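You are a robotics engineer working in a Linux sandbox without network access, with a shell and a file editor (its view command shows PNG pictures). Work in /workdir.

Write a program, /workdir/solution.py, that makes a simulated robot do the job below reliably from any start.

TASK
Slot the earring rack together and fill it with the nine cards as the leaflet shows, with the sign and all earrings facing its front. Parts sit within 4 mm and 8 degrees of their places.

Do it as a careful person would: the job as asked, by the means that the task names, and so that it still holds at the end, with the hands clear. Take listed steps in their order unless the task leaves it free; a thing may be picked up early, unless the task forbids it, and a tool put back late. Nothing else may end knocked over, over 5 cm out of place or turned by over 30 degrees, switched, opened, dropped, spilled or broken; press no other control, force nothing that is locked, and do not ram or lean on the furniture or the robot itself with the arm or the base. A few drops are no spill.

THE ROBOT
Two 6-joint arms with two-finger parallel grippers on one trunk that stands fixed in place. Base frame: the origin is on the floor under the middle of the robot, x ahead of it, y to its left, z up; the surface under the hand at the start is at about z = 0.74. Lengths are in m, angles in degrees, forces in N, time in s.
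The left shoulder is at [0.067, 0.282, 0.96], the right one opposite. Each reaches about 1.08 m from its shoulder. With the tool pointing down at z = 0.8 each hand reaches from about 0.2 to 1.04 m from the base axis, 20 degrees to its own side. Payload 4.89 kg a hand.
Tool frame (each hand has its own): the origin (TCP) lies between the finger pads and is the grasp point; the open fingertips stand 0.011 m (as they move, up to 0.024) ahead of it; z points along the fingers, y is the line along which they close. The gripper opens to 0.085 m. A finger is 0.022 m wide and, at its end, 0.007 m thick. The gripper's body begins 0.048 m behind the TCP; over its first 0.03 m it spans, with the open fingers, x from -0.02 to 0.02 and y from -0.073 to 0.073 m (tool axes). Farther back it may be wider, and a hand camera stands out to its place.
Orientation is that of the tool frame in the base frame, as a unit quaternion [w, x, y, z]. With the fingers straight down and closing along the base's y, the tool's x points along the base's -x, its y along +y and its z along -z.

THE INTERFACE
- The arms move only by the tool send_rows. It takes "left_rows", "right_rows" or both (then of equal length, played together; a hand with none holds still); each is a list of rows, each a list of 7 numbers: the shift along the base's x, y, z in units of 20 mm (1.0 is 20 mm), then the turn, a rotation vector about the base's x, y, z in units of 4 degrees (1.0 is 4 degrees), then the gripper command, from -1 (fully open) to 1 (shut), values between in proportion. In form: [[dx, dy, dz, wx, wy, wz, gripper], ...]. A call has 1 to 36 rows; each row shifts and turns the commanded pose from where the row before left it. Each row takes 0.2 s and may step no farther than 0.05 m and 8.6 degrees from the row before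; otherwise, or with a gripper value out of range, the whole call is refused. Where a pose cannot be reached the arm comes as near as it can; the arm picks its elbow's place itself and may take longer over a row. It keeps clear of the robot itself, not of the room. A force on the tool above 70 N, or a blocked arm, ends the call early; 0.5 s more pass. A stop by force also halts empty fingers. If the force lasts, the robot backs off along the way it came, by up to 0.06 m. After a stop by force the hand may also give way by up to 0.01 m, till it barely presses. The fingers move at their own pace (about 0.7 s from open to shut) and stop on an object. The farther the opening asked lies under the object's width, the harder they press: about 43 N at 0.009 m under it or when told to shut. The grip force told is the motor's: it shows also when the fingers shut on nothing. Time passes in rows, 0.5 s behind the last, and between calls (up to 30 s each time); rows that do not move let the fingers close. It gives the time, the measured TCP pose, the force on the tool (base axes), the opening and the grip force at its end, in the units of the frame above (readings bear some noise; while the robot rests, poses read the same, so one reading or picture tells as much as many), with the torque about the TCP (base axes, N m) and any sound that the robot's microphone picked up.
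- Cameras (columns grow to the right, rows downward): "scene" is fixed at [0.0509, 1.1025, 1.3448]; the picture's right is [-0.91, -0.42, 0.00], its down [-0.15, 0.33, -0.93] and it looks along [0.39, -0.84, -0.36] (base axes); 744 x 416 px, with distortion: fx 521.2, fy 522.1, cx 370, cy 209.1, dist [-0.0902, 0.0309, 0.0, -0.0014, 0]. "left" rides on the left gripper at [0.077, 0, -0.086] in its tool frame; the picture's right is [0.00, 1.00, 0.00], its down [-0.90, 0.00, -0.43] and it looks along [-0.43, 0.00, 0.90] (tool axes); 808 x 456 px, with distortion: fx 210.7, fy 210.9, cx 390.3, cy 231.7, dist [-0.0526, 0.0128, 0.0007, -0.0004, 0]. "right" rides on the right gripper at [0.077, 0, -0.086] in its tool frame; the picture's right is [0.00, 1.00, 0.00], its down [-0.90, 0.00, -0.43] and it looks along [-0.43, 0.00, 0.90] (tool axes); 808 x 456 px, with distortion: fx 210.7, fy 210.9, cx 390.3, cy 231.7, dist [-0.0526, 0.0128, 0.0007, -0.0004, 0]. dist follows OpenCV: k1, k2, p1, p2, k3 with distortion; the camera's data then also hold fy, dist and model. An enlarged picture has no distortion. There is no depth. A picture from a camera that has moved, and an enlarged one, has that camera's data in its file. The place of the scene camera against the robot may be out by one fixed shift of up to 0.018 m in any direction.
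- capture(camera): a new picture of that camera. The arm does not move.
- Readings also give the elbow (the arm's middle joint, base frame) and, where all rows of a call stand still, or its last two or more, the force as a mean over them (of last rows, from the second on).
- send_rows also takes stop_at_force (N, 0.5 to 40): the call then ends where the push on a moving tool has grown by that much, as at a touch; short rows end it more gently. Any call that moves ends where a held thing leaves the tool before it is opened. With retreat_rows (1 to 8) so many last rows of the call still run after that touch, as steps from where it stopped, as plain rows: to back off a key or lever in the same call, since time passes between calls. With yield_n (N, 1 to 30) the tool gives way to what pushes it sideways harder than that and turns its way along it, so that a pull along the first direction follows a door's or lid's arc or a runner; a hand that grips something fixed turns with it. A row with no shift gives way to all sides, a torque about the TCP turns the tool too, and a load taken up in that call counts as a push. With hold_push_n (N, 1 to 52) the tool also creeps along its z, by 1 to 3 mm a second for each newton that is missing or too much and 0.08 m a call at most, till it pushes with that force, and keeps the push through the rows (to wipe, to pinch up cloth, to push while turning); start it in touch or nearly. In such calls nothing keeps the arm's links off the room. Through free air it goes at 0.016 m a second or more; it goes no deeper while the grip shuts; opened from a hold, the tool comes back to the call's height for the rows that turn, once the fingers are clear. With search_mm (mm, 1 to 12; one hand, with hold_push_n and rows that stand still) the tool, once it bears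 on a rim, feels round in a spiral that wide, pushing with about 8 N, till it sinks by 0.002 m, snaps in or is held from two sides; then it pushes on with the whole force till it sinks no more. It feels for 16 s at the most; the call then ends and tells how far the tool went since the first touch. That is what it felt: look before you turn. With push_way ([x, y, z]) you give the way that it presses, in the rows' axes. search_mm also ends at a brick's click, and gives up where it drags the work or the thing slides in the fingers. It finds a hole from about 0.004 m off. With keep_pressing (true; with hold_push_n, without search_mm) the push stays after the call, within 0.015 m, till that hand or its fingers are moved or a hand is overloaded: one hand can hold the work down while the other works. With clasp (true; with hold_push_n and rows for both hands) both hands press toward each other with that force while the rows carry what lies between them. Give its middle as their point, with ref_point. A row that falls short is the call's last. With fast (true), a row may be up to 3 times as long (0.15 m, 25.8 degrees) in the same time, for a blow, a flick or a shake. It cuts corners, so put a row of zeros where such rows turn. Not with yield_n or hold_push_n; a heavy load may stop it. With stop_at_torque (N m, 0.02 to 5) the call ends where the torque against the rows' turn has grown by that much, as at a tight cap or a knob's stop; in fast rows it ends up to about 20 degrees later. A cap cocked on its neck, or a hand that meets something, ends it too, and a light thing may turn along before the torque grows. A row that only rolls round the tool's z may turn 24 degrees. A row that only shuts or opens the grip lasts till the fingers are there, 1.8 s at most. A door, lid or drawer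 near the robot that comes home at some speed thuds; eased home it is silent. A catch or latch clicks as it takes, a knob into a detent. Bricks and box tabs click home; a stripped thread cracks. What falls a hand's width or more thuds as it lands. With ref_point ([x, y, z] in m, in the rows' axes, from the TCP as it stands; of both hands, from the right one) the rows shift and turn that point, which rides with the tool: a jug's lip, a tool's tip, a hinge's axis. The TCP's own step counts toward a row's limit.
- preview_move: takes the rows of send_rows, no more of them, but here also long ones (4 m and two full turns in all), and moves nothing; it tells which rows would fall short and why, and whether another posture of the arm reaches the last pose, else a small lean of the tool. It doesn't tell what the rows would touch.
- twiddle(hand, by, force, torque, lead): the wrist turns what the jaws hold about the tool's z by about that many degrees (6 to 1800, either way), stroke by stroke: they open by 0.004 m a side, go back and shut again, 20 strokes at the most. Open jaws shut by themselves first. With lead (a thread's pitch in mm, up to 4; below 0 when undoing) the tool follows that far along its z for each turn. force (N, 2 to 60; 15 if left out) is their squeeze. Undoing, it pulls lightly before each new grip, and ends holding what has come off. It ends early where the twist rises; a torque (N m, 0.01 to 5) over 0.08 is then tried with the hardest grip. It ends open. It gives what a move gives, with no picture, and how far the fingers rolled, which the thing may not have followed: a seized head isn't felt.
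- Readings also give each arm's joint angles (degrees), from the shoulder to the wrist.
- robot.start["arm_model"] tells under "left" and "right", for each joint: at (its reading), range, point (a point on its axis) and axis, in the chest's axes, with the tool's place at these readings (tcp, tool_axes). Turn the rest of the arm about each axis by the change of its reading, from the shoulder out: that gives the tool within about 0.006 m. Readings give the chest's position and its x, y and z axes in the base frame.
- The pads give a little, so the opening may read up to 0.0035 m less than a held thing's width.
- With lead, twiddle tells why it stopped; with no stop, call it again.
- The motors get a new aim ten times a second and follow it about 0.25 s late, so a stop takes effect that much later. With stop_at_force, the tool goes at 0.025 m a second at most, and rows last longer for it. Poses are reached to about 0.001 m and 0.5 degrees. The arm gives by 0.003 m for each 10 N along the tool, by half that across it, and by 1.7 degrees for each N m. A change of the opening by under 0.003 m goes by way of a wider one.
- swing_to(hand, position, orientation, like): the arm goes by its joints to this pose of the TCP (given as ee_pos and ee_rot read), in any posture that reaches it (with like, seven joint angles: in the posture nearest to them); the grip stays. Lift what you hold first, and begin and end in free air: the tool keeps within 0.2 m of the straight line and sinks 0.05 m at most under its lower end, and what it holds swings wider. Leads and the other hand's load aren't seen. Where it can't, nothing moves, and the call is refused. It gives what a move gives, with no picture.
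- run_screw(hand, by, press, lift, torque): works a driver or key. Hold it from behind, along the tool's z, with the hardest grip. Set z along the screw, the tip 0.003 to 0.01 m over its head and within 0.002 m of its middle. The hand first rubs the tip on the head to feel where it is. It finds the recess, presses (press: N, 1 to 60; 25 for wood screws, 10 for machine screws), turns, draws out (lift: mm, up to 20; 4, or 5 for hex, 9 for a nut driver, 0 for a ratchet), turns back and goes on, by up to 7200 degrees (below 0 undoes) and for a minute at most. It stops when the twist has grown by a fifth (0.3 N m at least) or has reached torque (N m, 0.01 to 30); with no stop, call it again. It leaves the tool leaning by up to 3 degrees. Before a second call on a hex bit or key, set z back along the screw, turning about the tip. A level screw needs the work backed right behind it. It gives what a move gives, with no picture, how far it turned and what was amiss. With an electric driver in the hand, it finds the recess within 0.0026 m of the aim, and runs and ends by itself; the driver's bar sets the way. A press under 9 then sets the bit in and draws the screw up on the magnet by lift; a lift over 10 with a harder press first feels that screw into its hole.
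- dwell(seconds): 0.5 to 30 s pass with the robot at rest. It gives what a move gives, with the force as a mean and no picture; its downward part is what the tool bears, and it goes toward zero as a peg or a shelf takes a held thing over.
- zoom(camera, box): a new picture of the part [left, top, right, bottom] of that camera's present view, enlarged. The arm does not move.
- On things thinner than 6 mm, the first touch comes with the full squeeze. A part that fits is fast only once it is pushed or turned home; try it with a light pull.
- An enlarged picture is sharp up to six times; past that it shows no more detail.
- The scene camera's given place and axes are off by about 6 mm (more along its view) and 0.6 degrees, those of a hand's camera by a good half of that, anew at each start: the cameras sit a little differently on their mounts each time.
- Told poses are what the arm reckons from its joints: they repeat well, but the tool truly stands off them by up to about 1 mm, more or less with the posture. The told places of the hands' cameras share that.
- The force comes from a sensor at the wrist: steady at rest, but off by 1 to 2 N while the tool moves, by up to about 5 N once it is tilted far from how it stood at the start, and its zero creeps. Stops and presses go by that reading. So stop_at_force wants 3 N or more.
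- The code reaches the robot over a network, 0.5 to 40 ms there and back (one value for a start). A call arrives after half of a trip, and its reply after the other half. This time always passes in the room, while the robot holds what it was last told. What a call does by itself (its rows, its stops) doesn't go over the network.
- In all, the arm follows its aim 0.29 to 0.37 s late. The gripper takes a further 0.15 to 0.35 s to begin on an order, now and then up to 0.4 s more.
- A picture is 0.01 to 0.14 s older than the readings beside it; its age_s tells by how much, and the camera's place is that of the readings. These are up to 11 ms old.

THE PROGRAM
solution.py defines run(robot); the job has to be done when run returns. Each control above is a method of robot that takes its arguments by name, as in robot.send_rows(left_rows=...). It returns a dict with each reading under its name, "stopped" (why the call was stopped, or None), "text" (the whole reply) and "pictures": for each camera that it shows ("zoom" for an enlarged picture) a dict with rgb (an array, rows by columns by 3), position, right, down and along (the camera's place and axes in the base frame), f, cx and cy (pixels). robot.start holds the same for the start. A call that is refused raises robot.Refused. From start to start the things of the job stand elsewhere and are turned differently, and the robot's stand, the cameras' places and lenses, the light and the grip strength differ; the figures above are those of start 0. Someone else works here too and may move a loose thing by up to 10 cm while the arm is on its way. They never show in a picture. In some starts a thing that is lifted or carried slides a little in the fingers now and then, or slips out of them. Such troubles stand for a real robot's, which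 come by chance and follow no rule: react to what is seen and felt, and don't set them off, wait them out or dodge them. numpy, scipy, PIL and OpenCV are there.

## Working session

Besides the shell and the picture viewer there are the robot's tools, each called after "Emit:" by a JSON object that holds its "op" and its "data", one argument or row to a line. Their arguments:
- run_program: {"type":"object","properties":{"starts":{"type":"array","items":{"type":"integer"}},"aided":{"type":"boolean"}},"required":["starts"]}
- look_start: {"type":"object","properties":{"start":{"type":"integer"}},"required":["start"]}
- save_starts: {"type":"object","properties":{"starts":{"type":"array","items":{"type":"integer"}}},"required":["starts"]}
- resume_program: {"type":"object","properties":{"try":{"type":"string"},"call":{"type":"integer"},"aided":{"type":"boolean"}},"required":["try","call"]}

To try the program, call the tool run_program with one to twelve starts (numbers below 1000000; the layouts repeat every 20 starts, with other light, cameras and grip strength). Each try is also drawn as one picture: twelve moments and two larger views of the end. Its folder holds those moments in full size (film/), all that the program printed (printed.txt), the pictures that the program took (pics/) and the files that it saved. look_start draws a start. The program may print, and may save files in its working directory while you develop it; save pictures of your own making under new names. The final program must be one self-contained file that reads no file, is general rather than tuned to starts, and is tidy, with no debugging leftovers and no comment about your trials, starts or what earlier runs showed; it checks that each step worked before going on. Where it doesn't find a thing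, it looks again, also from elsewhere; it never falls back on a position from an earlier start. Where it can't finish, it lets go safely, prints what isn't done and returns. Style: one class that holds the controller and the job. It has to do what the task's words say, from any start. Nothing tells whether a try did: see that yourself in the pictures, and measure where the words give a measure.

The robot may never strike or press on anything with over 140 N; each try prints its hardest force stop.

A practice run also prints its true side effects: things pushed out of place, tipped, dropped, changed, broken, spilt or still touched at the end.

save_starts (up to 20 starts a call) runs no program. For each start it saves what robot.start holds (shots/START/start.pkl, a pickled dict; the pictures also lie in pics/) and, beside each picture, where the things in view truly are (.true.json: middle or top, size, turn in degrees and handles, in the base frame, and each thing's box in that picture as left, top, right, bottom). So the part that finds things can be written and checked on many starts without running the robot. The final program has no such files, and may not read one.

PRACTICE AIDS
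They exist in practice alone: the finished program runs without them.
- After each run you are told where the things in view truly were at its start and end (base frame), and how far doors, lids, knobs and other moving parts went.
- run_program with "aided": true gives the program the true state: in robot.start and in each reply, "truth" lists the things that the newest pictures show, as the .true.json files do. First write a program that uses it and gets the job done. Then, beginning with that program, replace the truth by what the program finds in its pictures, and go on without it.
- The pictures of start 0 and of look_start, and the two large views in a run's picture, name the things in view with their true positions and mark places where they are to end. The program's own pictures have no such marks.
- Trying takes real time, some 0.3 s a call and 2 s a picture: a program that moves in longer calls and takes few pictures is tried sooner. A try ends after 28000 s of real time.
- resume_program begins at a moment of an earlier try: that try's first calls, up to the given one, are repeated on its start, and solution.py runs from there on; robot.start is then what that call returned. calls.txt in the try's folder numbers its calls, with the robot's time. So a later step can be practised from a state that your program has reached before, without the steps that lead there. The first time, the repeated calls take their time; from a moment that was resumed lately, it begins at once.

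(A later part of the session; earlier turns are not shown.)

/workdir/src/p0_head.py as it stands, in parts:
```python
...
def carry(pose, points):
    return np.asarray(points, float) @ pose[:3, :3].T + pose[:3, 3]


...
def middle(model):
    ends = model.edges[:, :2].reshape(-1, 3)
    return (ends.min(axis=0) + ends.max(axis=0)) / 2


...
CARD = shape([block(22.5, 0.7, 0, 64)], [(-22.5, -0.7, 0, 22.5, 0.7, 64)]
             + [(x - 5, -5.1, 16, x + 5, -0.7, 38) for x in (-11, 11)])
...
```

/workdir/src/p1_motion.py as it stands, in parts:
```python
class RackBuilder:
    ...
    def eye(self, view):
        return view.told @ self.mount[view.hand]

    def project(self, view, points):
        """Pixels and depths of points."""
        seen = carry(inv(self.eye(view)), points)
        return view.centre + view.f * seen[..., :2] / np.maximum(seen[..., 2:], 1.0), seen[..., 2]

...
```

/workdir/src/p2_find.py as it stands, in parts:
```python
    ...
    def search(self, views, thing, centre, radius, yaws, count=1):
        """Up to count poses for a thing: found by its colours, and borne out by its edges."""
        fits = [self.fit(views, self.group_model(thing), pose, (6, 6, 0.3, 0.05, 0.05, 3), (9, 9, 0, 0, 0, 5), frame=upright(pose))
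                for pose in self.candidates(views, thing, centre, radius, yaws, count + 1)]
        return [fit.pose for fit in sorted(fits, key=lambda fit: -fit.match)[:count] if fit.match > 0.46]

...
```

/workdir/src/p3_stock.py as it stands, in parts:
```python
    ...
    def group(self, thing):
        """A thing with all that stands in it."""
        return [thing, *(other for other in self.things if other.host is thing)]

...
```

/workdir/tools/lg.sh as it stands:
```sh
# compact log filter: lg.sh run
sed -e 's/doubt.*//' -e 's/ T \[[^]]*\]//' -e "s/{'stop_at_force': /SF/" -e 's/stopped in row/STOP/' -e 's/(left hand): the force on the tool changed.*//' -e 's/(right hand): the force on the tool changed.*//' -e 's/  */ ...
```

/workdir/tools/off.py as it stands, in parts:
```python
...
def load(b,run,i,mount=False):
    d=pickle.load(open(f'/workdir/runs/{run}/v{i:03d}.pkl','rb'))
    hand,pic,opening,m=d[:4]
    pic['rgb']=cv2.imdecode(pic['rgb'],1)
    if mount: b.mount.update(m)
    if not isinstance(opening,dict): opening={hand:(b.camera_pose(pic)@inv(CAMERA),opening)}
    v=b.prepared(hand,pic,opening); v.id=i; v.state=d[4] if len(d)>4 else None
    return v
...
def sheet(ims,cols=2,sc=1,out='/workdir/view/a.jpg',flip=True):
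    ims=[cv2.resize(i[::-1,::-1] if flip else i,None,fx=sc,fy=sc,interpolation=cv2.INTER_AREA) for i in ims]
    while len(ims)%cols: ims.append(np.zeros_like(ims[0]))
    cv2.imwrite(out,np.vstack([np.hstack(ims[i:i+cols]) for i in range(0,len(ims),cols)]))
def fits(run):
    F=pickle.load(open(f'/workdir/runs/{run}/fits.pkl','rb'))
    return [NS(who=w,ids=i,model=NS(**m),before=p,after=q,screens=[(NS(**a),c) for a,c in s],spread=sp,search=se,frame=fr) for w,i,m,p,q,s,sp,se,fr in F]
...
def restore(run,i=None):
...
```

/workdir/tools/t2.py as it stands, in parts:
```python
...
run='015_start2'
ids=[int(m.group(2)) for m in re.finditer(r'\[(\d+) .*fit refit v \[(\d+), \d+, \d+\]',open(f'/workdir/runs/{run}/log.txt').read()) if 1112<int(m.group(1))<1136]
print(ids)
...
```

```bash
cd /workdir && sed -n 300,520p src/p4_job.py; cat src/dbg.py
```

```text
        part.pose = fit.pose if part.sure else tool @ part.held
        goal, width = self.corrected(other, stance(part.pose) @ grasp.pose), part.grasp.width
        if not (self.move(other, goal @ shift(z=-35), goal, speed=7, stop_at_force=5) and self.grip(other, part, grasp)):
            self.failed.append((other, grasp))
            part.sure = False
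            self.go(other, goal @ shift(z=-STAND_OFF), speed=20)
            raise Setback("the %s hand did not get hold of the %s" % (other, part.name))
        self.set_jaws(hand, width + RELEASE)
        self.go(hand, self.aim[hand] @ shift(z=-STAND_OFF), speed=20)

    # ------------------------------------------------------------------ putting a part into its seat

    def post_watch(self, hand):
        """Brings the idle hand to where its camera sees the rack's front or back; tells whether it got there."""
        target, side = carry(self.base.pose, [0, 0, 110]), SIDE[hand]
        scenery = joined([(self.scenery(), shift()), (self.keep_out(OTHER[hand]), shift())])
        posts = []
        for bearing, distance in itertools.product(range(65, 156, 10), (400, 470, 540)):
            pose = self.looking(target, side * bearing + 180, 30, distance)
            slant = max(0.8 - abs(np.sin(np.radians(side * bearing - heading(self.base.pose)))), 0)
            if self.reaches(hand, pose) and self.room(hand, [pose], self.outline(hand), scenery) > 22:
                there = np.allclose(pose, self.aim[hand], atol=0.03, rtol=0.02)
                posts.append((10 * slant + abs(bearing - 120) / 45 + abs(distance - 470) / 100 - 2 * there, there, pose))
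        return any(there or self.pass_by(hand, pose) for _, there, pose in sorted(posts, key=lambda post: post[0])[:3])

    def second_view(self, hand, points):
        """The idle hand's picture of these points, put on the footing on which the rack's pose is known."""
        view = self.picture(hand, points, 14)
        fit = self.fit([view], self.group_model(self.base), self.base.pose, (1.5, 1.5, 1.5, 0.05, 0.05, 0.05),
                       (3, 3, 0, 0, 0, 0), self.loads(view))
        if fit.match > 0.4:
            view.told = self.base.pose @ inv(fit.pose) @ view.told
        return view

    def look_at_load(self, hand, seat, watched):
        """Measures the rack, and how the part sits in the fingers; tells whether it sat as it was thought to."""
        part, tool = self.load[hand], self.tool(hand)
        points = np.r_[carry(self.base.pose @ seat, corners(part.model)), carry(tool @ part.held, corners(part.model))]
        views = [self.picture(hand, points, 14)]
        if not self.refit(views, self.base, (2, 2, 0.7, 0.1, 0.1, 0.6), (3, 3, 0, 0, 0, 0)):
            raise Setback("the rack was not where it had been")
        if watched:
            views.append(self.second_view(OTHER[hand], points))
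        fit = self.fit_warily(views, part.model, tool @ part.held, (3, 0.5, 5, 0.4, 4, 0.4),
                              ((4, 0, 8, 0, 7, 0), (9, 0, 20, 0, 12, 0)), self.obstacles(), tool @ shift(z=14))
        self.note('LOAD', part.name, round(fit.match, 2), fit.moved)
        if fit.match > 0.5:
            part.held = inv(tool) @ fit.pose
        return fit.match > 0.5 and np.abs(fit.moved).max() < 3

    def offset(self, hand, seat):
        """The held part's pose against its seat."""
        return to_six(inv(self.base.pose @ seat) @ self.tool(hand) @ self.load[hand].held)

    def place(self, hand, part, seat):
        kind = KINDS[part.kind]
        half = min(np.abs(corners(part.model)[:, :2]).max(), PANEL_XS[1])

        def above(height, aside=(0, 0)):
            return self.base.pose @ seat @ shift(*aside, kind.depth + height) @ inv(part.held)

        self.travel(hand, above(HOVER))
        watched = self.post_watch(OTHER[hand])
        view = self.picture(hand, carry(self.base.pose, corners(BASE)))
        if not self.refit([view], self.base, (3, 3, 0.7, 0.1, 0.1, 1.5), (5, 5, 0, 0, 0, 2)):
            self.find_again(hand, self.base)
            raise Setback("the rack was not where it had been")
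        for aside in ((0, 0), (0, 0), (1, 0.5), (-1, -0.5), (-1, 0.5), (1, -0.5)):
            for _ in range(3):
                self.move(hand, self.corrected(hand, above(12)), speed=10, stop_at_force=5)
                if self.look_at_load(hand, seat, watched):
                    break
            for height in (3.5, 2.5, 2, 2):
                self.move(hand, self.corrected(hand, above(height, aside)), speed=8, stop_at_force=6)
                error = self.offset(hand, seat) - [*aside, 0, 0, 0, 0]
                self.note("error", error)
                if np.hypot(*error[:2]) + half * np.radians(abs(error[5])) < 0.9 or self.now["stopped"]:
                    break
            for force, radius, pace in ((6, 0, 1.4), (11, 0.8, 0.6), (11, 0.8, 0.6)):
                rest = self.offset(hand, seat)[2]
                if rest > 1.8:
                    steps = np.arange(1, (rest + 3.5) / pace + 1)
                    self.play(hand, [shift(radius * np.cos(k), radius * np.sin(k), -pace * k) @ self.aim[hand] for k in steps],
                              stop_at_force=force)
                    self.note("pressed", self.offset(hand, seat))
            if abs(self.offset(hand, seat)[2]) > 1.8:
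                self.look_at_load(hand, seat, watched)
            if abs(self.offset(hand, seat)[2]) < 1.8:
                break
        else:
            self.go(hand, above(HOVER), speed=12)
            self.failed.append((hand, part.grasp))
            part.sure = False
            raise Setback("the %s did not go in" % part.name)
        self.take_seat(part, seat)
        self.let_go(hand, part.pose)
        points = carry(part.pose, corners(part.model))
        view = self.second_view(OTHER[hand], points) if watched else self.picture(hand, points)
        if not self.sits(part, [view]):
            part.host, part.seat, part.astray = None, None, True
            raise Setback("the %s does not seem to sit in its place" % part.name)

    def take_seat(self, part, seat):
        part.host, part.seat, part.pose = self.base, seat, self.base.pose @ seat @ (SAG if part.kind == "card" else shift())

    def sits(self, part, views):
        """Whether these pictures show a part in its seat."""
        fit = self.fit_warily(views, part.model, part.pose, (1, 1, 3, 2, 2, 0.5), ((0, 0, 14, 6, 6, 0),), self.obstacles(part),
                              part.pose @ shift(*middle(part.model)))
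        self.note('VERIFY', part.name, round(fit.match, 2), fit.moved)
        return fit.match > 0.45 and np.all(np.abs(fit.moved) < TOLERANCE)

    # ------------------------------------------------------------------ the job

    def free_seats(self, seats):
        taken = [thing.seat[:3, 3] for thing in self.things if thing.seat is not None]
        return [seat for seat in seats if not any(np.allclose(seat[:3, 3], place) for place in taken)]

    def fetch(self, name, seats):
        """Gets a part of this name into a hand, or at least nearer to that."""
        parts = [thing for thing in self.things if thing.name == name and thing.seat is None]
        parts = [part for part in parts if part.origin is not None] or parts
        part = parts[0]
        if part.astray:
            self.locate(part, seats)
            pivot = shift(*middle(part.model))
            for seat in seats:
                if part.sure and np.all(np.abs(to_six(inv(self.base.pose @ seat @ pivot) @ part.pose @ pivot)) < TOLERANCE):
                    return self.take_seat(part, seat)
        choice = self.plan(parts, seats) or self.plan_pinch(part)
        tipping = not choice and part.kind == "card" and part.pose[2, 1] > 0.9999 and self.plan_tipping(part)
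        if choice:
            self.pick(*choice)
        elif tipping:
            self.tip_up(part, tipping)
        elif part.host is None:
            self.nudge(part)
        else:
            raise Setback("no hand can take a %s" % name)

    def advance(self, name, seats):
        """Takes the next step towards bringing a part of this name into one of these seats."""
        hand = next((hand for hand in SIDE if self.load[hand] is not None), None)
        if hand is None:
            return self.fetch(name, seats)
        part = self.load[hand]
        if not part.sure:
            return self.examine(hand)
        grip = inv(part.held)
        for seat in sorted(seats, key=lambda seat: self.strain(hand, shift(z=HOVER) @ self.base.pose @ seat @ grip)):
            if self.distrust(hand, part.grasp) < 25 and self.can_deliver(hand, part, grip, part.grasp.width, seat, self.aim[hand]):
                return self.place(hand, part, seat)
        return self.hand_over(hand, seats)

    def fill(self, name, seats):
        """Brings one part of this name into one of these seats, and gives up when the same thing keeps going wrong."""
        self.failed, setbacks = [], []
        for _ in range(40):
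            try:
                self.advance(name, seats)
            except Setback as setback:
                self.note("SETBACK", setback)
                setbacks.append(str(setback))
                if setbacks.count(setbacks[-1]) > 5:
                    raise
            if len(self.free_seats(seats)) < len(seats):
                return
        raise Setback("no %s could be brought into its place" % name)

    def inspect(self):
        """Looks the rack over, in which a loose rail or panel shows in what it carries; tells whether all sits well."""
        views = self.views_round(carry(self.base.pose, [0, 0, 100]), 140)
        loose = [part for part in self.things if part.kind in ("card", "sign") and not self.sits(part, views)]
        for part in loose:
            part.host, part.seat, part.astray = None, None, True
        return not loose

    def assemble(self):
        for hand in SIDE:
            self.go(hand, shift(z=max(1080 - self.aim[hand][2, 3], 0)) @ self.aim[hand])
        for hand in SIDE:
            self.go(hand, self.parking(hand))
        self.take_stock()
        for _ in range(3):
            for name, seats in LEAFLET_STEPS:
                while self.free_seats(seats):
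                    self.fill(name, self.free_seats(seats))
            if self.inspect():
                return
        raise Setback("not all parts sit as they should")

    def set_down(self, hand):
        """Lowers what a hand holds onto free table, and lets it go."""
        part, pose = self.load[hand], self.aim[hand]
        foot = np.r_[carry(pose @ part.held, middle(part.model))[:2], carry(pose, corners(self.outline(hand)))[:, 2].min()]
        places = grid(range(360, 761, 40), range(-320, 321, 40), [TABLE + 20])
        for place in places[np.argsort(-self.openness(part, places))[:30]]:
            goal = shift(*(place - foot)) @ pose
            if self.room(hand, [goal], self.outline(hand), self.scenery()) > 10 and self.make_way(hand, goal):
                self.move(hand, shift(z=-25) @ goal, speed=5, stop_at_force=4)
                return self.let_go(hand, self.tool(hand) @ part.held)
        raise Setback("there is no room to set the %s down" % part.name)

    def run(self):
        troubles = (Setback, self.robot.Refused)
        try:
            self.assemble()
            print("The rack is put together and holds all nine cards.")
        except troubles as trouble:
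            missing = dict.fromkeys(name for name, seats in LEAFLET_STEPS if self.free_seats(seats))
            print("Not finished: %s. Not in place: %s." % (trouble, ", ".join(missing)))
        for hand in SIDE:
            try:
                self.aim[hand] = self.tool(hand)
                if self.load[hand] is not None:
                    self.set_down(hand)
                self.park(hand)
            except troubles as trouble:
                print("The %s hand is not clear: %s." % (hand, trouble))


import pickle as _pk, time as _tm, traceback as _tb, inspect as _in
np.set_printoptions(precision=2, suppress=True, linewidth=200)
class Dbg(RackBuilder):
    count = 0
    def __init__(self, robot):
        self.log = open('log.txt', 'w'); self.t0 = _tm.time(); self.calls = 0; self.depth = 0; self.fits = []
        super().__init__(robot)
    def note(self, *a):
        print(f'[{self.calls} t{self.now["time"]:.0f} r{_tm.time()-self.t0:.0f}]', *a, file=self.log, flush=True)
    def prepared(self, hand, picture, opening):
        view = super().prepared(hand, picture, opening)
        self.count += 1; self.calls += 1
        view.id = self.count
        pic = dict(picture); pic['rgb'] = cv2.imencode('.jpg', picture['rgb'], [1, 97, cv2.IMWRITE_JPEG_SAMPLING_FACTOR, cv2.IMWRITE_JPEG_SAMPLING_FACTOR_444])[1]
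        _pk.dump((hand, pic, opening, dict(self.mount), self.state()), open(f'v{self.count:03d}.pkl', 'wb'))
        return view
    def state(self):
        ix = lambda t: next((i for i, o in enumerate(self.things) if o is t), None)
        return dict(things=[{**{k: v for k, v in vars(t).items() if k not in ('model', 'host', 'grasp')}, 'grasp': t.grasp and dict(vars(t.grasp)), 'host': ix(t.host), 'origin': t.origin and (ix(t.origin[0]), t.origin[1])} for t in self.things],
                    load={h: ix(p) for h, p in self.load.items()}, table=self.table_colour, walls=(self.corner.centres[1, 0] - self.corner.halves[1, 0], self.corner.centres[2, 1] + self.corner.halves[2, 1]), truth=self.now.get('truth'))
    def fit(self, views, model, pose, spread, search=None, screens=(), frame=None):
        f = super().fit(views, model, pose, spread, search, screens, frame)
        who = _in.stack(0)[1].function
        self.note('  fit', who, 'v', [v.id for v in views][:3], f'm{f.match:.2f}', 'moved', f.moved)
        self.fits.append((who, [v.id for v in views], model, pose, f.pose, list(screens), spread, search, frame))
        return f
    def play(self, hand, poses, **options):
        self.calls += (len(poses) + 35) // 36; ok = None; had = any(p is not None for p in self.load.values())
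        try:
            ok = super().play(hand, poses, **options)
        finally:
            n = self.now
            if not ok or options or had or len(poses) == 1:
                self.note('  play', hand[0], len(poses), options or '', 'err', to_six(inv(poses[-1]) @ self.tool(hand)), 'F', np.array(n[hand + '_ft_force']), 'T', np.array(n[hand + '_wrist_torque']), f'w{self.opening("left"):.1f}/{self.opening("right"):.1f}', n['stopped'] or '')
            self.watch_truth()
            for line in n['text'].split('\n'):
                if any(k in line.lower() for k in ('sound', 'heard', 'thud', 'click', 'short', 'slid', 'slip')): self.note('  TEXT', line[:300])
        return ok
    known = None
    def watch_truth(self):
        T = self.now.get('truth')
        if not T: return
        if self.known is None: self.known = []
        for t in T:
            c = np.array(t['centre']) * 1000
            if not any(k in t['name'] for k in ('rack', 'panel', 'rail', 'card', 'sign')): continue
            held = [h for h, p in self.load.items() if p is not None and p.kind in t['name'] and np.linalg.norm(carry(self.tool(h) @ p.held, corners(p.model).max(0) * [0, 0, .5]) - c) < 15]
            if held:
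                h = held[0]; p = self.load[h]
                self.note('    held', carry(inv(self.tool(h) @ p.held), c) - corners(p.model).max(0) * [0, 0, .5], t['tilt'])
                continue
            if not any(n == t['name'] and np.linalg.norm(c - k) < 4 for n, k in self.known):
                if self.things: self.note('  TRUTH', t['name'], c, t['yaw'], t['tilt'])
                self.known.append((t['name'], c))
    def calibrate(self, hand):
        super().calibrate(hand); self.note('CAL', hand, to_six(self.mount[hand]), to_six(self.base.pose))
    def pick(self, hand, part, grasp):
        self.note('PICK', part.name, part.pose[:3, 3], hand, 'tip', (grasp.pose @ shift(z=24))[:3, 3], 'z', grasp.pose[:3, 2], 'w', grasp.width, 'world z', (part.pose @ grasp.pose)[:3, 2])
        super().pick(hand, part, grasp)
    def tip_up(self, card, t):
        self.note('TIP_UP', t.hand, t.side, card.pose[:3, 3]); super().tip_up(card, t)
    def take_seat(self, part, seat):
        self.note('SEATED', part.name, seat[:3, 3]); super().take_seat(part, seat)
    def fill(self, name, seats):
        self.steps = 0
        try: super().fill(name, seats)
        except Setback as e:
            self.note('GAVE UP', name, e); print('GAVE UP', name, e, 'call', self.calls); raise
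    steps = 0
    def advance(self, name, seats):
        self.steps += 1
        if DROP and self.steps > 17: raise Setback('capped')
        return super().advance(name, seats)
    dice = None
    def follow(self, hand, poses, **options):
        part = self.load[hand]
        if self.dice is None: self.dice = np.random.default_rng(int(1e5 * abs(self.robot.start['left_ee_pos'][1])) + SEED)
        if part is not None and len(poses) > 14 and _in.stack(0)[4].function == 'place' and not hasattr(part, 'dropped'):
            part.dropped = True
            if self.dice.uniform() < DROP.get(part.kind, 0):
                steps = np.cumsum([np.linalg.norm((a - b)[:3, 3]) + 3 for a, b in zip(poses, poses[1:])])
                k = int(np.searchsorted(steps, self.dice.uniform(*DROP_AT) * steps[-1]))
                self.note('FORCED DROP', part.name, poses[k][:3, 3])
                send, self.load[hand] = self.robot.send_rows, None
                class R:
                    n = 0
                    def send_rows(r, **o):
                        for row in o[hand + '_rows']:
                            r.n += 1
                            if r.n >= k: row[6] = 1 - 2 * (part.grasp.width + 9) / OPEN
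                        return send(**o)
                robot, self.robot = self.robot, R()
                self.play(hand, poses[:k + 3]); self.robot = robot
                self.load[hand] = part; self.play(hand, [self.aim[hand]] * 4)
                poses = poses[k + 3:]
        super().follow(hand, poses, **options)


DROP, DROP_AT, SEED = {'card': 0.25, 'rail': 0.12, 'panel': 0.08, 'sign': 0.3}, (0.05, 0.95), 0
def run(robot):
    b = Dbg(robot)
    finish(b, b.run)


def finish(b, job):
    try:
        job()
    except Exception:
        print(_tb.format_exc()[-200:]); b.note(_tb.format_exc())
        try:
            for h in SIDE: b.play(h, [b.aim[h]] * 4); b.picture(h)
        except Exception: pass
    _pk.dump([(w, i, dict(vars(m)), p, q, [(dict(vars(a)), c) for a, c in s], sp, se, fr) for w, i, m, p, q, s, sp, se, fr in b.fits], open('fits.pkl', 'wb'))
    print('t', b.now['time'], 'pics', b.count, 'real', round(_tm.time() - b.t0))
```

```bash
cd /workdir && python3 tools/drops.py 018; cat tools/ev.sh; cat tools/off.py; ls tools exp
```

```text
20@87 n None | [681 -343 753] y [-0.16 -0. -0.99] | !lPEH OK 109
20@195 n None | [565 264 778] y [1. -0.06 0.06] | !lP!lP OK 116
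20@281 n None | [605 262 778] y [1. -0.06 0.06] | !lP OK 62
20@357 F brown card [646 330 761] -930 90 | [646 331 756 ] y [0. 0. -1.] | !lPEH OK 126
20@410 F green sign [739 -300 742] -910 90 | [740 -290 742. ] y [0. -0. 1.] | !lP!lNlPEHE OK 252
21@89 n None | None | !P OK 45
22@123 n None | None | !P OK 28
22@162 F black card [658 -9 815] 930 7 | [632 -93 789] y [-1. -0.08 -0.04] | !l!!!!!! FAIL 116
23@293 F green sign [649 -198 763] 190 0 | [647 -198 763. ] y [-0.32 0.95 0. ] | !lPH OK 115
24@229 F white card [540 -64 787] -260 19 | [539 -62 789] y [0.41 0.85 0.33] | !l!!!!!! FAIL 49
25@158 F black card [440 295 743] 1080 90 | [535 60 745 ] y [0. 0. 1.] | !l!!!!!! FAIL 37
26@75 F stepped side panel [599 66 849] -590 46 | [586 57 801] y [0.78 0.5 0.38] | !lNlNlNlNlP!lPEH OK 463
26@253 n None | None | !P OK 28
26@294 F black card [573 158 761] -1620 90 | [574 158 756 ] y [0. -0. -1.] | !lNl!!!!!! FAIL 138
27@153 F black card [684 -167 749] 200 108 | [684 -168 751] y [0.05 -0.32 0.95] | !lNlT!T!NlNlTEH OK 341
27@282 F white card [638 27 749] -1040 97 | [637 27 751] y [-0.05 0.33 0.94] | !l!!!!!! FAIL 37
28@109 n None | None | !P OK 32
28@216 F white card [636 83 752] -1020 90 | [635 82 753] y [-0.12 -0.58 0.81] | !lNlTEH OK 229
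28@344 F brown card [644 -53 787] -780 156 | [640 -51 788] y [-0.89 -0.18 0.41] | !!l!!!!!! FAIL 225
29@179 F black card [709 350 784] -820 32 | [710 349 785 ] y [0.83 0.11 0.54] | !l!!!!!! FAIL 35
30@116 F None | [452 -342 751 ] y [-0.98 -0.19 -0. ] | !lP OK 65
30@234 F white card [522 317 783] -1040 41 | [519 316 774] y [0.74 -0.19 -0.65] | !l!!!!!! FAIL 33
31@89 n None | None | !P OK 43
31@125 n None | None | !P!P!P!P!P! FAIL 0
# ev.sh RUN : the events of a run
sh /workdir/tools/lg.sh $1 | awk '/FORCED|SETBACK|GAVE UP/{on=1} on&&/FORCED|SETBACK|GAVE UP|LOCATE|NUDGE|TIP_UP|TIPPED|EXAMINE|HANDOVER|PICK|SEATED|TRUTH|Error/{print} /SEATED/{on=0}' | cut -c1-${2:-150}
import glob,pickle,json,sys,re,time
import numpy as np, cv2
src=''.join(open(f).read() for f in sorted(glob.glob('/workdir/src/p*.py')))
exec(compile(src,'core','exec'))
np.set_printoptions(precision=2,suppress=True,linewidth=170)
from types import SimpleNamespace as NS
def builder(start=0):
    s=pickle.load(open(f'/workdir/shots/{start%20}/start.pkl','rb'))
    return RackBuilder(NS(start=s))
def load(b,run,i,mount=False):
    d=pickle.load(open(f'/workdir/runs/{run}/v{i:03d}.pkl','rb'))
    hand,pic,opening,m=d[:4]
    pic['rgb']=cv2.imdecode(pic['rgb'],1)
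    if mount: b.mount.update(m)
    if not isinstance(opening,dict): opening={hand:(b.camera_pose(pic)@inv(CAMERA),opening)}
    v=b.prepared(hand,pic,opening); v.id=i; v.state=d[4] if len(d)>4 else None
    return v
def truth(i,name):
    T={}
    for c in ('scene','left','right'):
        for t in json.load(open(f'/workdir/shots/{i%20}/pics/000_{c}.true.json'))['things']:
            T[(t['name'],tuple(t['centre']))]=t
    out=[]
    for t in T.values():
        if name in t['name']:
            z=746 if 'base' in name else t['foot_top_z'][0]*1000
            out.append(shift(t['centre'][0]*1000,t['centre'][1]*1000,z)@turn(z=t['yaw']))
    return out
def draw(b,v,items,im=None,screens=(),step=2.0):
    im=v.rgb[:,:,::-1].copy() if im is None else im
    for k,(model,pose) in enumerate(items):
        ends=carry(pose,model.edges[:,:2]); eye=b.eye(v)[:3,3]
        facing=np.einsum("ikj,ij->ik", model.edges[:, 2:] @ pose[:3, :3].T, unit(eye - ends.mean(axis=1)))
        P=np.concatenate([np.linspace(a,c,max(3,int(np.linalg.norm(a-c)/step))) for a,c in ends[facing.max(1)>0.02]])
        P=P[b.in_sight(v,P,[*items,*screens])]
        for u in b.project(v,P)[0]:
            cv2.circle(im,(int(u[0]*16),int(u[1]*16)),10,[(0,0,255),(0,255,0),(255,0,255),(0,255,255)][k%4],-1,cv2.LINE_AA,4)
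    return im
def sheet(ims,cols=2,sc=1,out='/workdir/view/a.jpg',flip=True):
    ims=[cv2.resize(i[::-1,::-1] if flip else i,None,fx=sc,fy=sc,interpolation=cv2.INTER_AREA) for i in ims]
    while len(ims)%cols: ims.append(np.zeros_like(ims[0]))
    cv2.imwrite(out,np.vstack([np.hstack(ims[i:i+cols]) for i in range(0,len(ims),cols)]))
def fits(run):
    F=pickle.load(open(f'/workdir/runs/{run}/fits.pkl','rb'))
    return [NS(who=w,ids=i,model=NS(**m),before=p,after=q,screens=[(NS(**a),c) for a,c in s],spread=sp,search=se,frame=fr) for w,i,m,p,q,s,sp,se,fr in F]
def overlay(b,run,i,F,step=2.0,raw=False):
    v=load(b,run,i,True); im=v.rgb[:,:,::-1].copy()
    if not raw:
        for k,f in enumerate([f for f in F if i in f.ids and len(f.ids)<3]):
            if f.who=='second_view':
                if f.after is not None: v.told=f.before@inv(f.after)@v.told
                continue
            ends=carry(f.after,f.model.edges[:,:2]); eye=b.eye(v)[:3,3]
            facing=np.einsum("ikj,ij->ik", f.model.edges[:, 2:] @ f.after[:3, :3].T, unit(eye - ends.mean(axis=1)))
            P=np.concatenate([np.linspace(a,c,max(3,int(np.linalg.norm(a-c)/step))) for a,c in ends[facing.max(1)>0.02]])
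            P=P[b.in_sight(v,P,[(f.model,f.after),*f.screens])]
            for u in b.project(v,P)[0]:
                cv2.circle(im,(int(u[0]*16),int(u[1]*16)),10,[(0,0,255),(0,255,0),(255,0,255),(0,255,255)][k%4],-1,cv2.LINE_AA,4)
    return im
def restore(run,i=None):
    b=builder(int(run.split('start')[1]))
    i=i or len(glob.glob(f'/workdir/runs/{run}/v*.pkl'))
    v=load(b,run,i,True); st=v.state
    b.things=[NS(**t,model=MODELS[t['kind']]) for t in st['things']]
    for t in b.things: t.host=None if t.host is None else b.things[t.host]
    for t in b.things:
        if not hasattr(t,'sure'):
            t.sure=True; t.astray=False; t.grasp=None
            if t.origin: t.origin=(t if t.origin[0] is None else next(u for u in b.things if u.kind==t.origin[0].kind),t.origin[1]); t.origin=(t.origin[0],inv(t.origin[0].pose)@t.origin[1])
        else:
            if t.origin: t.origin=(b.things[t.origin[0]],t.origin[1])
            t.grasp=t.grasp and NS(**t.grasp)
    for t in b.things: t.trail=list(getattr(t,'trail',[]))
    if 'walls' in st: b.corner=corner_shape(*st['walls'])
    b.note=lambda *a:print('   ',*a)
    b.load={h:None if k is None else b.things[k] for h,k in st['load'].items()}
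    b.base=b.things[0]; b.table_colour=st['table']; b.aim=dict(v.tools)
    return b,v
def fake(b):
    def play(hand,poses,**o):
        for p in poses:
            d=to_six(inv(b.aim[hand])@p); assert np.linalg.norm(d[:3])<=50 and np.linalg.norm(d[3:])<=8.6,d
            b.aim[hand]=p
        b.now=dict(b.now,stopped=None); return True
    b.play=play; b.tool=lambda h:b.aim[h]; b.aim={h:b.parking(h) for h in SIDE}
    b.opening=lambda h:max(b.jaws[h],1.4); b.holds=lambda h,g:True
    b.picture=lambda *a:None; b.refit=lambda *a:True
    b.fit_warily=lambda v,m,pose,*a:NS(pose=pose,match=1.0,moved=np.zeros(6)); b.best_turn=lambda v,p,pose,f,t:NS(pose=pose,match=1.0); b.facing=lambda *a:1
    b.second_view=lambda *a:None
    def place(hand,part,seat): print('    PLACE',hand); b.take_seat(part,seat); b.load[hand]=None
    b.place=place
    def locate(part,seats): part.astray=False; part.sure=False
    b.locate=locate
exp:
buckle.py
one.py
scoop.py
seesaw.py

tools:
drops.py
ev.sh
first.py
hunts.py
leaf.py
lg.sh
lib0.py
mk_resume.py
mont.py
off.py
ov.py
overview.py
raw.py
reach.py
rect.py
t2.py
t8.py
t_arm.py
t_cal.py
t_cal2.py
t_col.py
t_crop.py
t_dbg.py
t_dim.py
t_drop.py
t_edge.py
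t_face.py
t_find.py
t_hold.py
t_hunt.py
t_leaf.py
t_plan.py
t_push.py
t_resc.py
t_room.py
t_tip.py
t_tray.py
t_wall.py
t_way.py
th.py
```

```bash
cd /workdir && sh tools/ev.sh 018_start31 220 | tail -30; ls runs/018_start30 | head -20; grep -n "CAL\|TRUTH rack" runs/018_start30/log.txt | head
```

```text
[89 t223] SETBACK the rail was not where it had been
[89 t223] PICK rail [509.47 -316.72 740.01] right tip [0. 0. 7.] z [0. 0. -1.] w 22 world z [-0. -0. -1.]
[105 t266] SEATED rail [0. -48. 25.]
[125 t306] SETBACK the left hand has no free way
[125 t306] PICK rail [306.75 -365.16 739.87] left tip [0. 0. 7.] z [0.17 -0. -0.98] w 22 world z [-0.08 0.15 -0.98]
[125 t306] SETBACK the left hand has no free way
[125 t306] PICK rail [306.75 -365.16 739.87] left tip [0. 0. 7.] z [0.17 -0. -0.98] w 22 world z [-0.08 0.15 -0.98]
[125 t306] SETBACK the left hand has no free way
[125 t306] PICK rail [306.75 -365.16 739.87] left tip [0. 0. 7.] z [0.17 -0. -0.98] w 22 world z [-0.08 0.15 -0.98]
[125 t306] SETBACK the left hand has no free way
[125 t306] PICK rail [306.75 -365.16 739.87] left tip [0. 0. 7.] z [0.17 -0. -0.98] w 22 world z [-0.08 0.15 -0.98]
[125 t306] SETBACK the left hand has no free way
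[125 t306] PICK rail [306.75 -365.16 739.87] left tip [0. 0. 7.] z [0.17 -0. -0.98] w 22 world z [-0.08 0.15 -0.98]
[125 t306] SETBACK the left hand has no free way
[125 t306] GAVE UP rail the left hand has no free way
calls.txt
film
film.png
fits.pkl
log.txt
pics
printed.txt
solution.py
v001.pkl
v002.pkl
v003.pkl
v004.pkl
v005.pkl
v006.pkl
v007.pkl
v008.pkl
v009.pkl
v010.pkl
v011.pkl
v012.pkl
34:[42 t104 r139] CAL left [ 1.67  0.56 -2.22 -0.01  0.45  0.17] [412.67 -17.68 745.67   0.     0.   100.62]
53:[56 t136 r178] CAL right [-4.94  0.16 -0.44 -0.53 -0.18  0.06] [413.48 -17.16 746.09   0.     0.   100.84]
```

```bash
cd /workdir && sh tools/lg.sh 018_start31 | sed -n 1,200p | cut -c1-200 | tail -45; cat tools/lg.sh; cat tools/t_plan.py | head -60
```

```text
[106 t267] play r 1 err [0. 0. 0. -0. 0. 0.] F [0.3 0.1 0.8] w19.0/32.3 
[106 t267] TRUTH slotted rail [586. -74. 782.] -157.0 0
[108 t268] fit second_view v [37] m0.94 moved [0.64 0.82 -0.77 -0.01 -0.03 0.03]
[108 t268] fit fit_warily v [37] m0.97 moved [0.09 0.48 0.38 0.41 -0.06 0.04]
[108 t268] VERIFY rail 0.97 [0.09 0.48 0.38 0.41 -0.06 0.04]
[108 t268] PICK rail [594.08 -285.59 739.54] right tip [0. 0. 7.] z [0. 0. -1.] w 22 world z [-0. -0. -1.]
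[110 t274] fit refit v [38] m0.84 moved [0.54 0.26 0.63 -0. 0. 0.02]
[111 t277] play r 12 SF7} err [-0.54 0.59 1.21 0.48 0.19 0.05] F [-0.1 -0.1 1. ] w19.0/42.5 
[112 t278] play r 1 err [-0.64 0.58 1.01 0.14 0.33 0.05] F [-0.1 -0.8 1. ] w19.0/22.1 
[113 t281] play r 6 SF14} err [-0.47 -0. 1.11 0.14 0.33 0.05] F [0.3 -0.2 0.2] w19.0/22.1 
[113 t281] held [1.57 0.18 0.28] 0
[114 t287] play r 27 err [-0.13 0.41 1.5 0.04 0.2 -0.09] F [0.1 0.2 0. ] w19.0/22.1 
[114 t287] held [0.59 -0.07 1.28] 0
[115 t287] fit refit v [39] m0.88 moved [0.24 -0.09 0.2 0.05 0.02 0.05]
[116 t289] play r 5 SF5} err [0.14 -0.62 0.29 0.14 0.41 -0.14] F [-0.1 0.1 0.3] w19.0/22.1 
[116 t289] held [0.42 0.75 0.38] 0
[117 t289] fit refit v [40] m0.84 moved [0.2 -0.23 -0.38 -0.05 0.01 0.01]
[118 t289] fit second_view v [41] m0.94 moved [0.4 1.24 -0.68 0.01 -0.05 -0.03]
[118 t289] fit fit_warily v [40, 41] m0.96 moved [-0.56 -0.17 0.43 -0.12 0.19 -0.05]
[118 t289] LOAD rail 0.96 [-0.56 -0.17 0.43 -0.12 0.19 -0.05]
[119 t291] play r 4 SF6} err [0.25 -0.19 1.63 0.01 0.2 0.27] F [-0.6 -0.6 0.5] w19.0/22.1 
[119 t291] held [-0.37 1.29 1.2 ] 0
[119 t291] error [-0.19 -0.04 8.76 0.08 -0.1 -0.39]
[120 t294] play r 9 SF6} err [-0.02 -0.09 -1.37 0.07 0.45 0.27] F [-0.2 -0.3 1.5] w19.0/22.1 STOP 9 
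[120 t294] held [-0.55 1.21 0.8 ] 0
[120 t294] pressed [-0.05 0.05 -0.84 0.02 0.14 -0.39]
[120 t294] SEATED rail [0. -8. 55.]
[121 t295] play r 1 err [0. -0. 0. 0.02 -0.11 0. ] F [-0.3 0.1 1.1] w19.0/32.3 
[121 t295] TRUTH slotted rail [570. -37. 812.] -157.0 0
[123 t297] fit second_view v [42] m0.93 moved [0.28 1.25 -0.52 0.02 -0.07 -0.13]
[123 t297] fit fit_warily v [42] m0.98 moved [-0.24 0.45 0.35 0.35 -0.25 0.08]
[123 t297] VERIFY rail 0.98 [-0.24 0.45 0.35 0.35 -0.25 0.08]
[123 t297] PICK rail [306.75 -365.16 739.87] left tip [0. 0. 7.] z [0.17 -0. -0.98] w 22 world z [-0.08 0.15 -0.98]
[125 t306] SETBACK the left hand has no free way
[125 t306] PICK rail [306.75 -365.16 739.87] left tip [0. 0. 7.] z [0.17 -0. -0.98] w 22 world z [-0.08 0.15 -0.98]
[125 t306] SETBACK the left hand has no free way
[125 t306] PICK rail [306.75 -365.16 739.87] left tip [0. 0. 7.] z [0.17 -0. -0.98] w 22 world z [-0.08 0.15 -0.98]
[125 t306] SETBACK the left hand has no free way
[125 t306] PICK rail [306.75 -365.16 739.87] left tip [0. 0. 7.] z [0.17 -0. -0.98] w 22 world z [-0.08 0.15 -0.98]
[125 t306] SETBACK the left hand has no free way
[125 t306] PICK rail [306.75 -365.16 739.87] left tip [0. 0. 7.] z [0.17 -0. -0.98] w 22 world z [-0.08 0.15 -0.98]
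[125 t306] SETBACK the left hand has no free way
[125 t306] PICK rail [306.75 -365.16 739.87] left tip [0. 0. 7.] z [0.17 -0. -0.98] w 22 world z [-0.08 0.15 -0.98]
[125 t306] SETBACK the left hand has no free way
[125 t306] GAVE UP rail the left hand has no free way
# compact log filter: lg.sh run
sed -e 's/doubt.*//' -e 's/ T \[[^]]*\]//' -e "s/{'stop_at_force': /SF/" -e 's/stopped in row/STOP/' -e 's/(left hand): the force on the tool changed.*//' -e 's/(right hand): the force on the tool changed.*//' -e 's/  */ /g' -e 's/ r[0-9]*\]/]/' -e 's/\[ /[/g' /workdir/runs/$1/log.txt
from off import *
WALL={0:(1095,-640),2:(1095,-710),4:(990,-745),6:(1040,-590),7:(1145,-695),8:(1105,-695),9:(1095,-595),10:(995,-600),11:(995,-635),12:(1090,-695),13:(1085,-640),14:(1150,-645),1:(1095,-690),3:(995,-645),5:(995,-600)}
def sim(run):
    n=int(run.split('start')[1])
    i=next(i for i in range(7,40) if i>=len(glob.glob(f'/workdir/runs/{run}/v*.pkl')) or any(' card' in t['name'] for t in pickle.load(open(f'/workdir/runs/{run}/v{i:03d}.pkl','rb'))[4]['things']))
    b,v=restore(run,i); 
    for k,t in enumerate(b.things): t.origin=t.seat=None
    cards=[t for t in b.things if t.kind=='card']
    if cards[0].name=='card':
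        for k,c in enumerate(cards): c.name=('black','white','brown')[k%3]+' card'
    b.corner=corner_shape(WALL[n%20][0]-5,WALL[n%20][1]+5); b.aim={h:b.parking(h) for h in SIDE}
    rows=[0]; out=[]
    def play(hand,poses,**o):
        for p in poses:
            d=to_six(inv(b.aim[hand])@p); assert np.linalg.norm(d[:3])<=50 and np.linalg.norm(d[3:])<=8.6,d
            b.aim[hand]=p
        rows[0]+=len(poses); return True
    b.play=play; b.tool=lambda h:b.aim[h]; b.note=lambda *a:None
    t0=time.time()
    for name,seats in LEAFLET_STEPS:
        while b.free_seats(seats):
            try:
                hand,part,grasp,seat=b.plan([t for t in b.things if t.name==name and t.seat is None],b.free_seats(seats))
                k=KINDS[part.kind]; b.jaws[hand]=k.approach
                b.travel(hand,shift(z=k.lift)@stance(part.pose)@grasp)
                b.jaws[hand]=0; part.held=inv(grasp); part.host=None; b.load[hand]=part
                b.travel(hand,b.base.pose@seat@shift(z=k.depth+HOVER)@grasp)
                w=b.post_watch(OTHER[hand])
                part.host,part.seat=b.base,seat; part.pose=b.base.pose@seat; b.load[hand]=None; b.jaws[hand]=k.release
                out.append(f"{name[0]}{hand[0].upper()}{round(np.degrees(np.arccos(-grasp[2,2])))}{'' if w else '!'}")
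            except Setback as e:
                print(run,*out,'FAIL',name,e); return b
    for h in SIDE: b.park(h)
    print(run,*out,'rows',rows[0],round(time.time()-t0),flush=True)
    return b
if __name__=='__main__':
    for r in sys.argv[1:]: sim(r)
```

```bash
cd /workdir/tools && cat raw.py; python3 raw.py 3 0.7 018_start30:1 018_start30:3 018_start30:4 018_start30:6 018_start30:7 018_start30:8 018_start30:9 018_start30:10 018_start30:13; sed -n 1,34p ../runs/018_start30/log.txt | cut -c1-150
```

```text
from off import *
ims=[]
for a in sys.argv[3:]:
    run,i=a.split(':'); d=pickle.load(open(f'/workdir/runs/{run}/v{int(i):03d}.pkl','rb')); im=cv2.imdecode(d[1]['rgb'],1)[::-1,::-1,::-1].copy()
    cv2.putText(im,a,(5,25),0,0.7,(255,255,255),2); ims.append(im)
sheet(ims,int(sys.argv[1]),float(sys.argv[2]),flip=False)
[18 t40 r49]   fit search v [1, 2, 3] m0.48 moved [-0.79 -3.19  0.03 -0.01 -0.02  1.97]
[18 t40 r51]   fit search v [1, 2, 3] m0.62 moved [ 2.9  -7.65  0.09  0.    0.   -1.84]
[18 t40 r52]   fit search v [1, 2, 3] m0.83 moved [ 0.81  0.94 -0.19  0.   -0.    0.55]
[18 t40 r52]   fit search v [1, 2, 3] m0.79 moved [-2.54  3.03  0.04  0.   -0.   -0.12]
[18 t40 r52]   fit search v [1, 2, 3] m0.32 moved [-4.42  7.35 -0.07 -0.    0.   -3.22]
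[18 t40 r53]   fit search v [1, 2, 3] m0.42 moved [ 7.85 -4.76 -0.   -0.    0.   -0.1 ]
[18 t40 r53]   fit search v [1, 2, 3] m0.33 moved [ 2.18 -0.82  0.   -0.   -0.   -0.34]
[18 t40 r57]   fit search v [1, 2, 3] m0.54 moved [ 2.01  1.66 -0.12  0.02 -0.03  3.89]
[18 t40 r57]   fit search v [1, 2, 3] m0.11 moved [ 1.25  7.3  -0.   -0.   -0.    3.66]
[18 t40 r61]   fit search v [1, 2, 3] m0.62 moved [ 1.74 -1.31 -0.23 -0.    0.01  0.57]
[18 t40 r61]   fit search v [1, 2, 3] m0.28 moved [ 4.01  8.38  0.03 -0.   -0.   -0.03]
[18 t40 r64]   fit search v [1, 2, 3] m0.61 moved [ 8.97 -1.83 -0.09 -0.    0.    0.41]
[18 t40 r65]   fit search v [1, 2, 3] m0.20 moved [-7.17 -3.52 -0.06 -0.    0.    1.6 ]
[28 t70 r100]   fit search v [1, 2, 3] m0.56 moved [ 9.21  3.84 -0.09 -0.01  0.    0.34]
[28 t70 r100]   fit search v [1, 2, 3] m0.05 moved [ 0.42  5.79  0.02 -0.   -0.    2.13]
[42 t104 r138]   fit solve_mount v [11] m0.75 moved [-6.47  7.57 -2.51  0.23  0.49 -0.39]
[42 t104 r138]   fit solve_mount v [12] m0.71 moved [-6.21  8.46 -2.38 -0.01  0.59 -0.17]
[42 t104 r138]   fit solve_mount v [13] m0.67 moved [-3.35  2.99 -2.52 -0.51  0.32 -0.22]
[42 t104 r138]   fit solve_mount v [14] m0.64 moved [-2.37  2.94 -2.62 -0.32  0.28 -0.46]
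[42 t104 r138]   fit solve_mount v [15] m0.56 moved [-1.82 11.57 -2.48  0.47  0.08 -0.46]
[42 t104 r138]   fit solve_mount v [16] m0.82 moved [-6.5   6.51 -2.51  0.07  0.48 -0.59]
[42 t104 r138]   fit solve_mount v [11] m0.75 moved [-0.08  0.01  0.06  0.13  0.03  0.01]
[42 t104 r138]   fit solve_mount v [12] m0.71 moved [ 0.02 -0.06  0.13 -0.1   0.16  0.03]
[42 t104 r139]   fit solve_mount v [13] m0.68 moved [ 0.17 -0.01  0.08 -0.14  0.21 -0.01]
[42 t104 r139]   fit solve_mount v [14] m0.64 moved [-0.06  0.15 -0.02  0.08  0.16 -0.02]
[42 t104 r139]   fit solve_mount v [15] m0.56 moved [ 0.01  0.09  0.01  0.04  0.16 -0.03]
[42 t104 r139]   fit solve_mount v [16] m0.82 moved [ 0.05 -0.18 -0.32 -0.03  0.07 -0.  ]
[42 t104 r139]   fit solve_mount v [11] m0.75 moved [-0.08  0.01  0.06  0.12  0.02  0.01]
[42 t104 r139]   fit solve_mount v [12] m0.71 moved [ 0.02 -0.07  0.13 -0.1   0.14  0.03]
[42 t104 r139]   fit solve_mount v [13] m0.68 moved [ 0.17 -0.02  0.08 -0.13  0.21 -0.02]
[42 t104 r139]   fit solve_mount v [14] m0.63 moved [-0.06  0.15 -0.02  0.09  0.16 -0.02]
[42 t104 r139]   fit solve_mount v [15] m0.56 moved [ 0.    0.09  0.01  0.03  0.16 -0.03]
[42 t104 r139]   fit solve_mount v [16] m0.82 moved [ 0.04 -0.18 -0.32 -0.03  0.06  0.  ]
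[42 t104 r139] CAL left [ 1.67  0.56 -2.22 -0.01  0.45  0.17] [412.67 -17.68 745.67   0.     0.   100.62]
```

View /workdir/view/a.jpg

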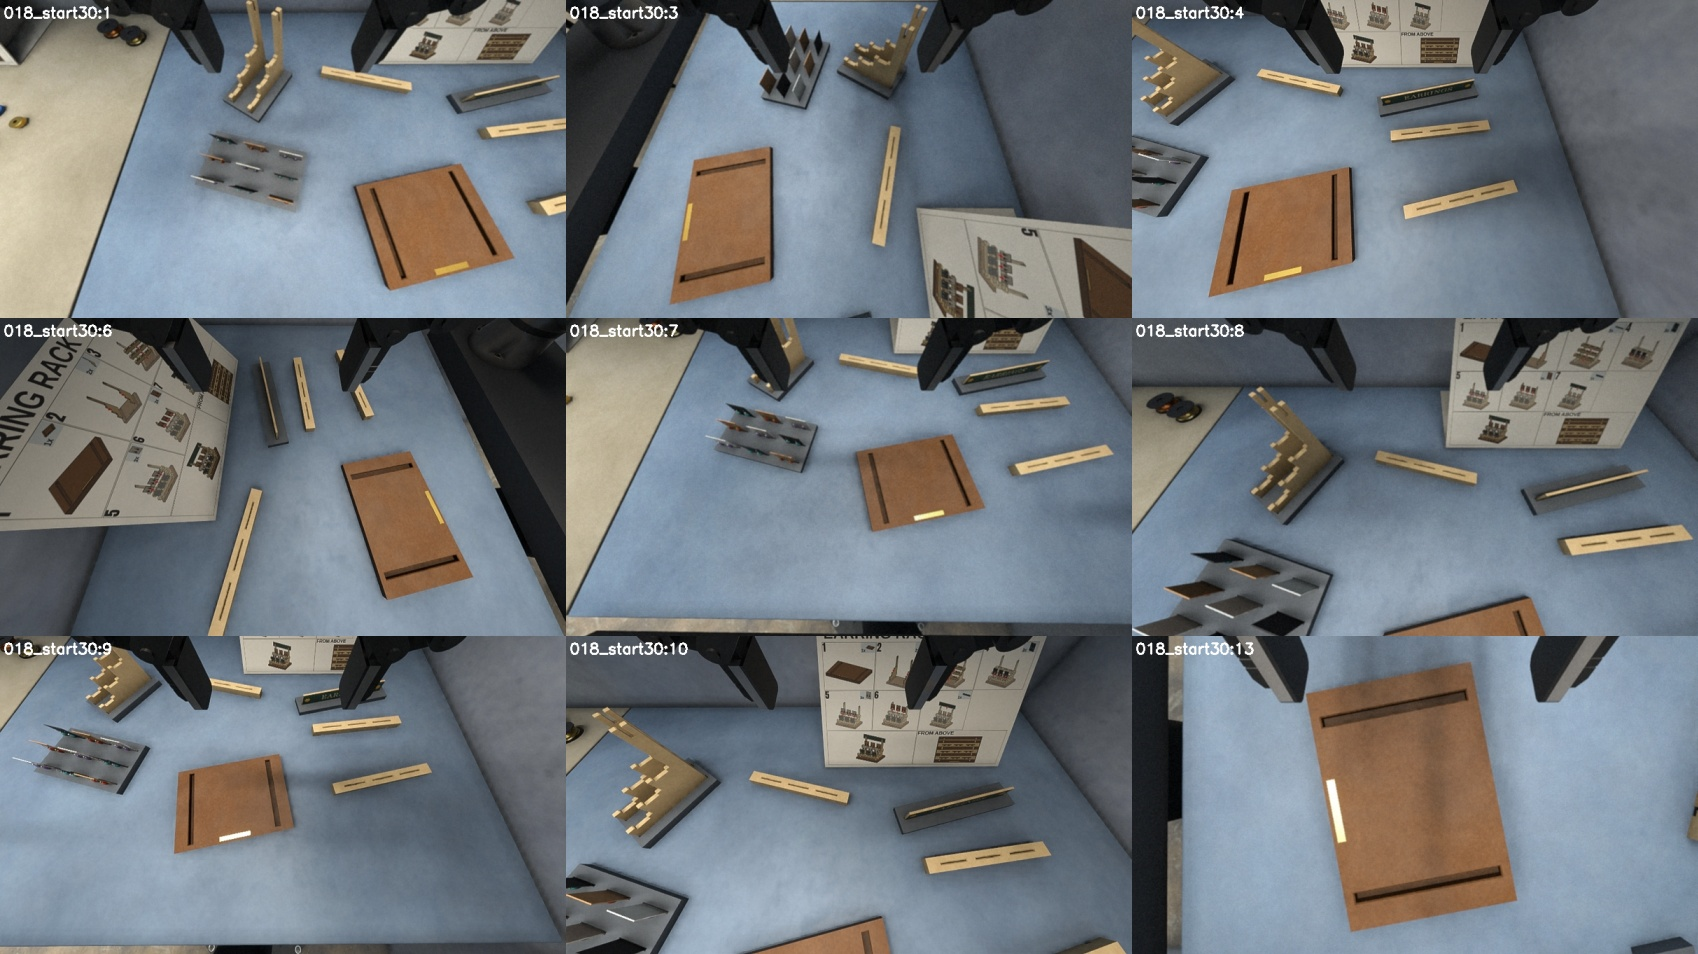

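```bash
cd /workdir/tools && cat > t_last.py <<'EOF'
from off import *
# t_last.py cols scale RUN... : two of the last locate views, with the believed pose of the stray part
ims=[]
for run in sys.argv[3:]:
    L=open(f'/workdir/runs/{run}/log.txt').read().split('\n')
    k=max(i for i,l in enumerate(L) if 'LOCATE' in l)
    ids=next(re.search(r'v \[([\d, ]+)\]',l).group(1) for l in L[k::-1] if 'fit locate' in l)
    first=int(ids.split(',')[0])
    b,v=restore(run,first+4 if glob.glob(f'/workdir/runs/{run}/v{first+4:03d}.pkl') else first)
    F=fits(run); f=[f for f in F if f.who=='best_turn'][-1]
    c=carry(f.after,middle(CARD))
    for i in range(first,first+4):
        v=load(b,run,i,True); im=v.rgb[:,:,::-1].copy()
        u=b.project(v,c)[0]; s=int(v.f*95/np.linalg.norm(b.eye(v)[:3,3]-c))
        im=cv2.warpAffine(im,np.float32([[200/s,0,200-u[0]*200/s],[0,200/s,200-u[1]*200/s]]),(400,400))
        im=im[::-1,::-1].copy(); cv2.putText(im,f'{run}:{i}',(5,20),0,0.6,(255,255,255),2); ims.append(im)
sheet(ims,int(sys.argv[1]),float(sys.argv[2]),flip=False)
EOF
python3 t_last.py 8 0.6 018_start22 018_start24 018_start25 018_start26 018_start27 018_start28 018_start29 018_start30; python3 - <<'EOF'
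import pickle
s=pickle.load(open('/workdir/shots/0/start.pkl','rb'))
for j in s['arm_model']['right']['joints'] if 'joints' in s['arm_model']['right'] else s['arm_model']['right'].items(): print(j)
EOF
```

```text
('at', [1.29, 7.43, 0.0, 105.77, 113.21, 90.01, 1.28])
('range', [[-170.0, 170.0], [-95.0, 112.0], [0.0, 0.0], [2.0, 164.0], [-66.0, 273.0], [-170.0, 170.0], [-175.0, 175.0]])
('point', [[0.06, -0.42, 0.0], [0.0569, -0.282, 0.0], [0.0569, -0.282, 0.0], [0.1148, -0.4118, 0.4214], [0.475, -0.4037, 0.267], [0.4721, -0.2767, 0.267], [0.5721, -0.2745, 0.167]])
('axis', [[0.0, 0.0, 1.0], [-0.0224, 0.9997, 0.0], [0.0, 0.0, 0.0], [-0.0224, 0.9997, 0.0], [0.0224, -0.9997, 0.0], [-0.9997, -0.0224, -0.0001], [0.0001, -0.0001, -1.0]])
('slides', [False, False, False, False, False, False, False])
('tcp', [0.5722, -0.2745, 0.025])
('tool_axes', [[-1.0, 0.0, -0.0001], [0.0, 1.0, -0.0001], [0.0001, -0.0001, -1.0]])
```

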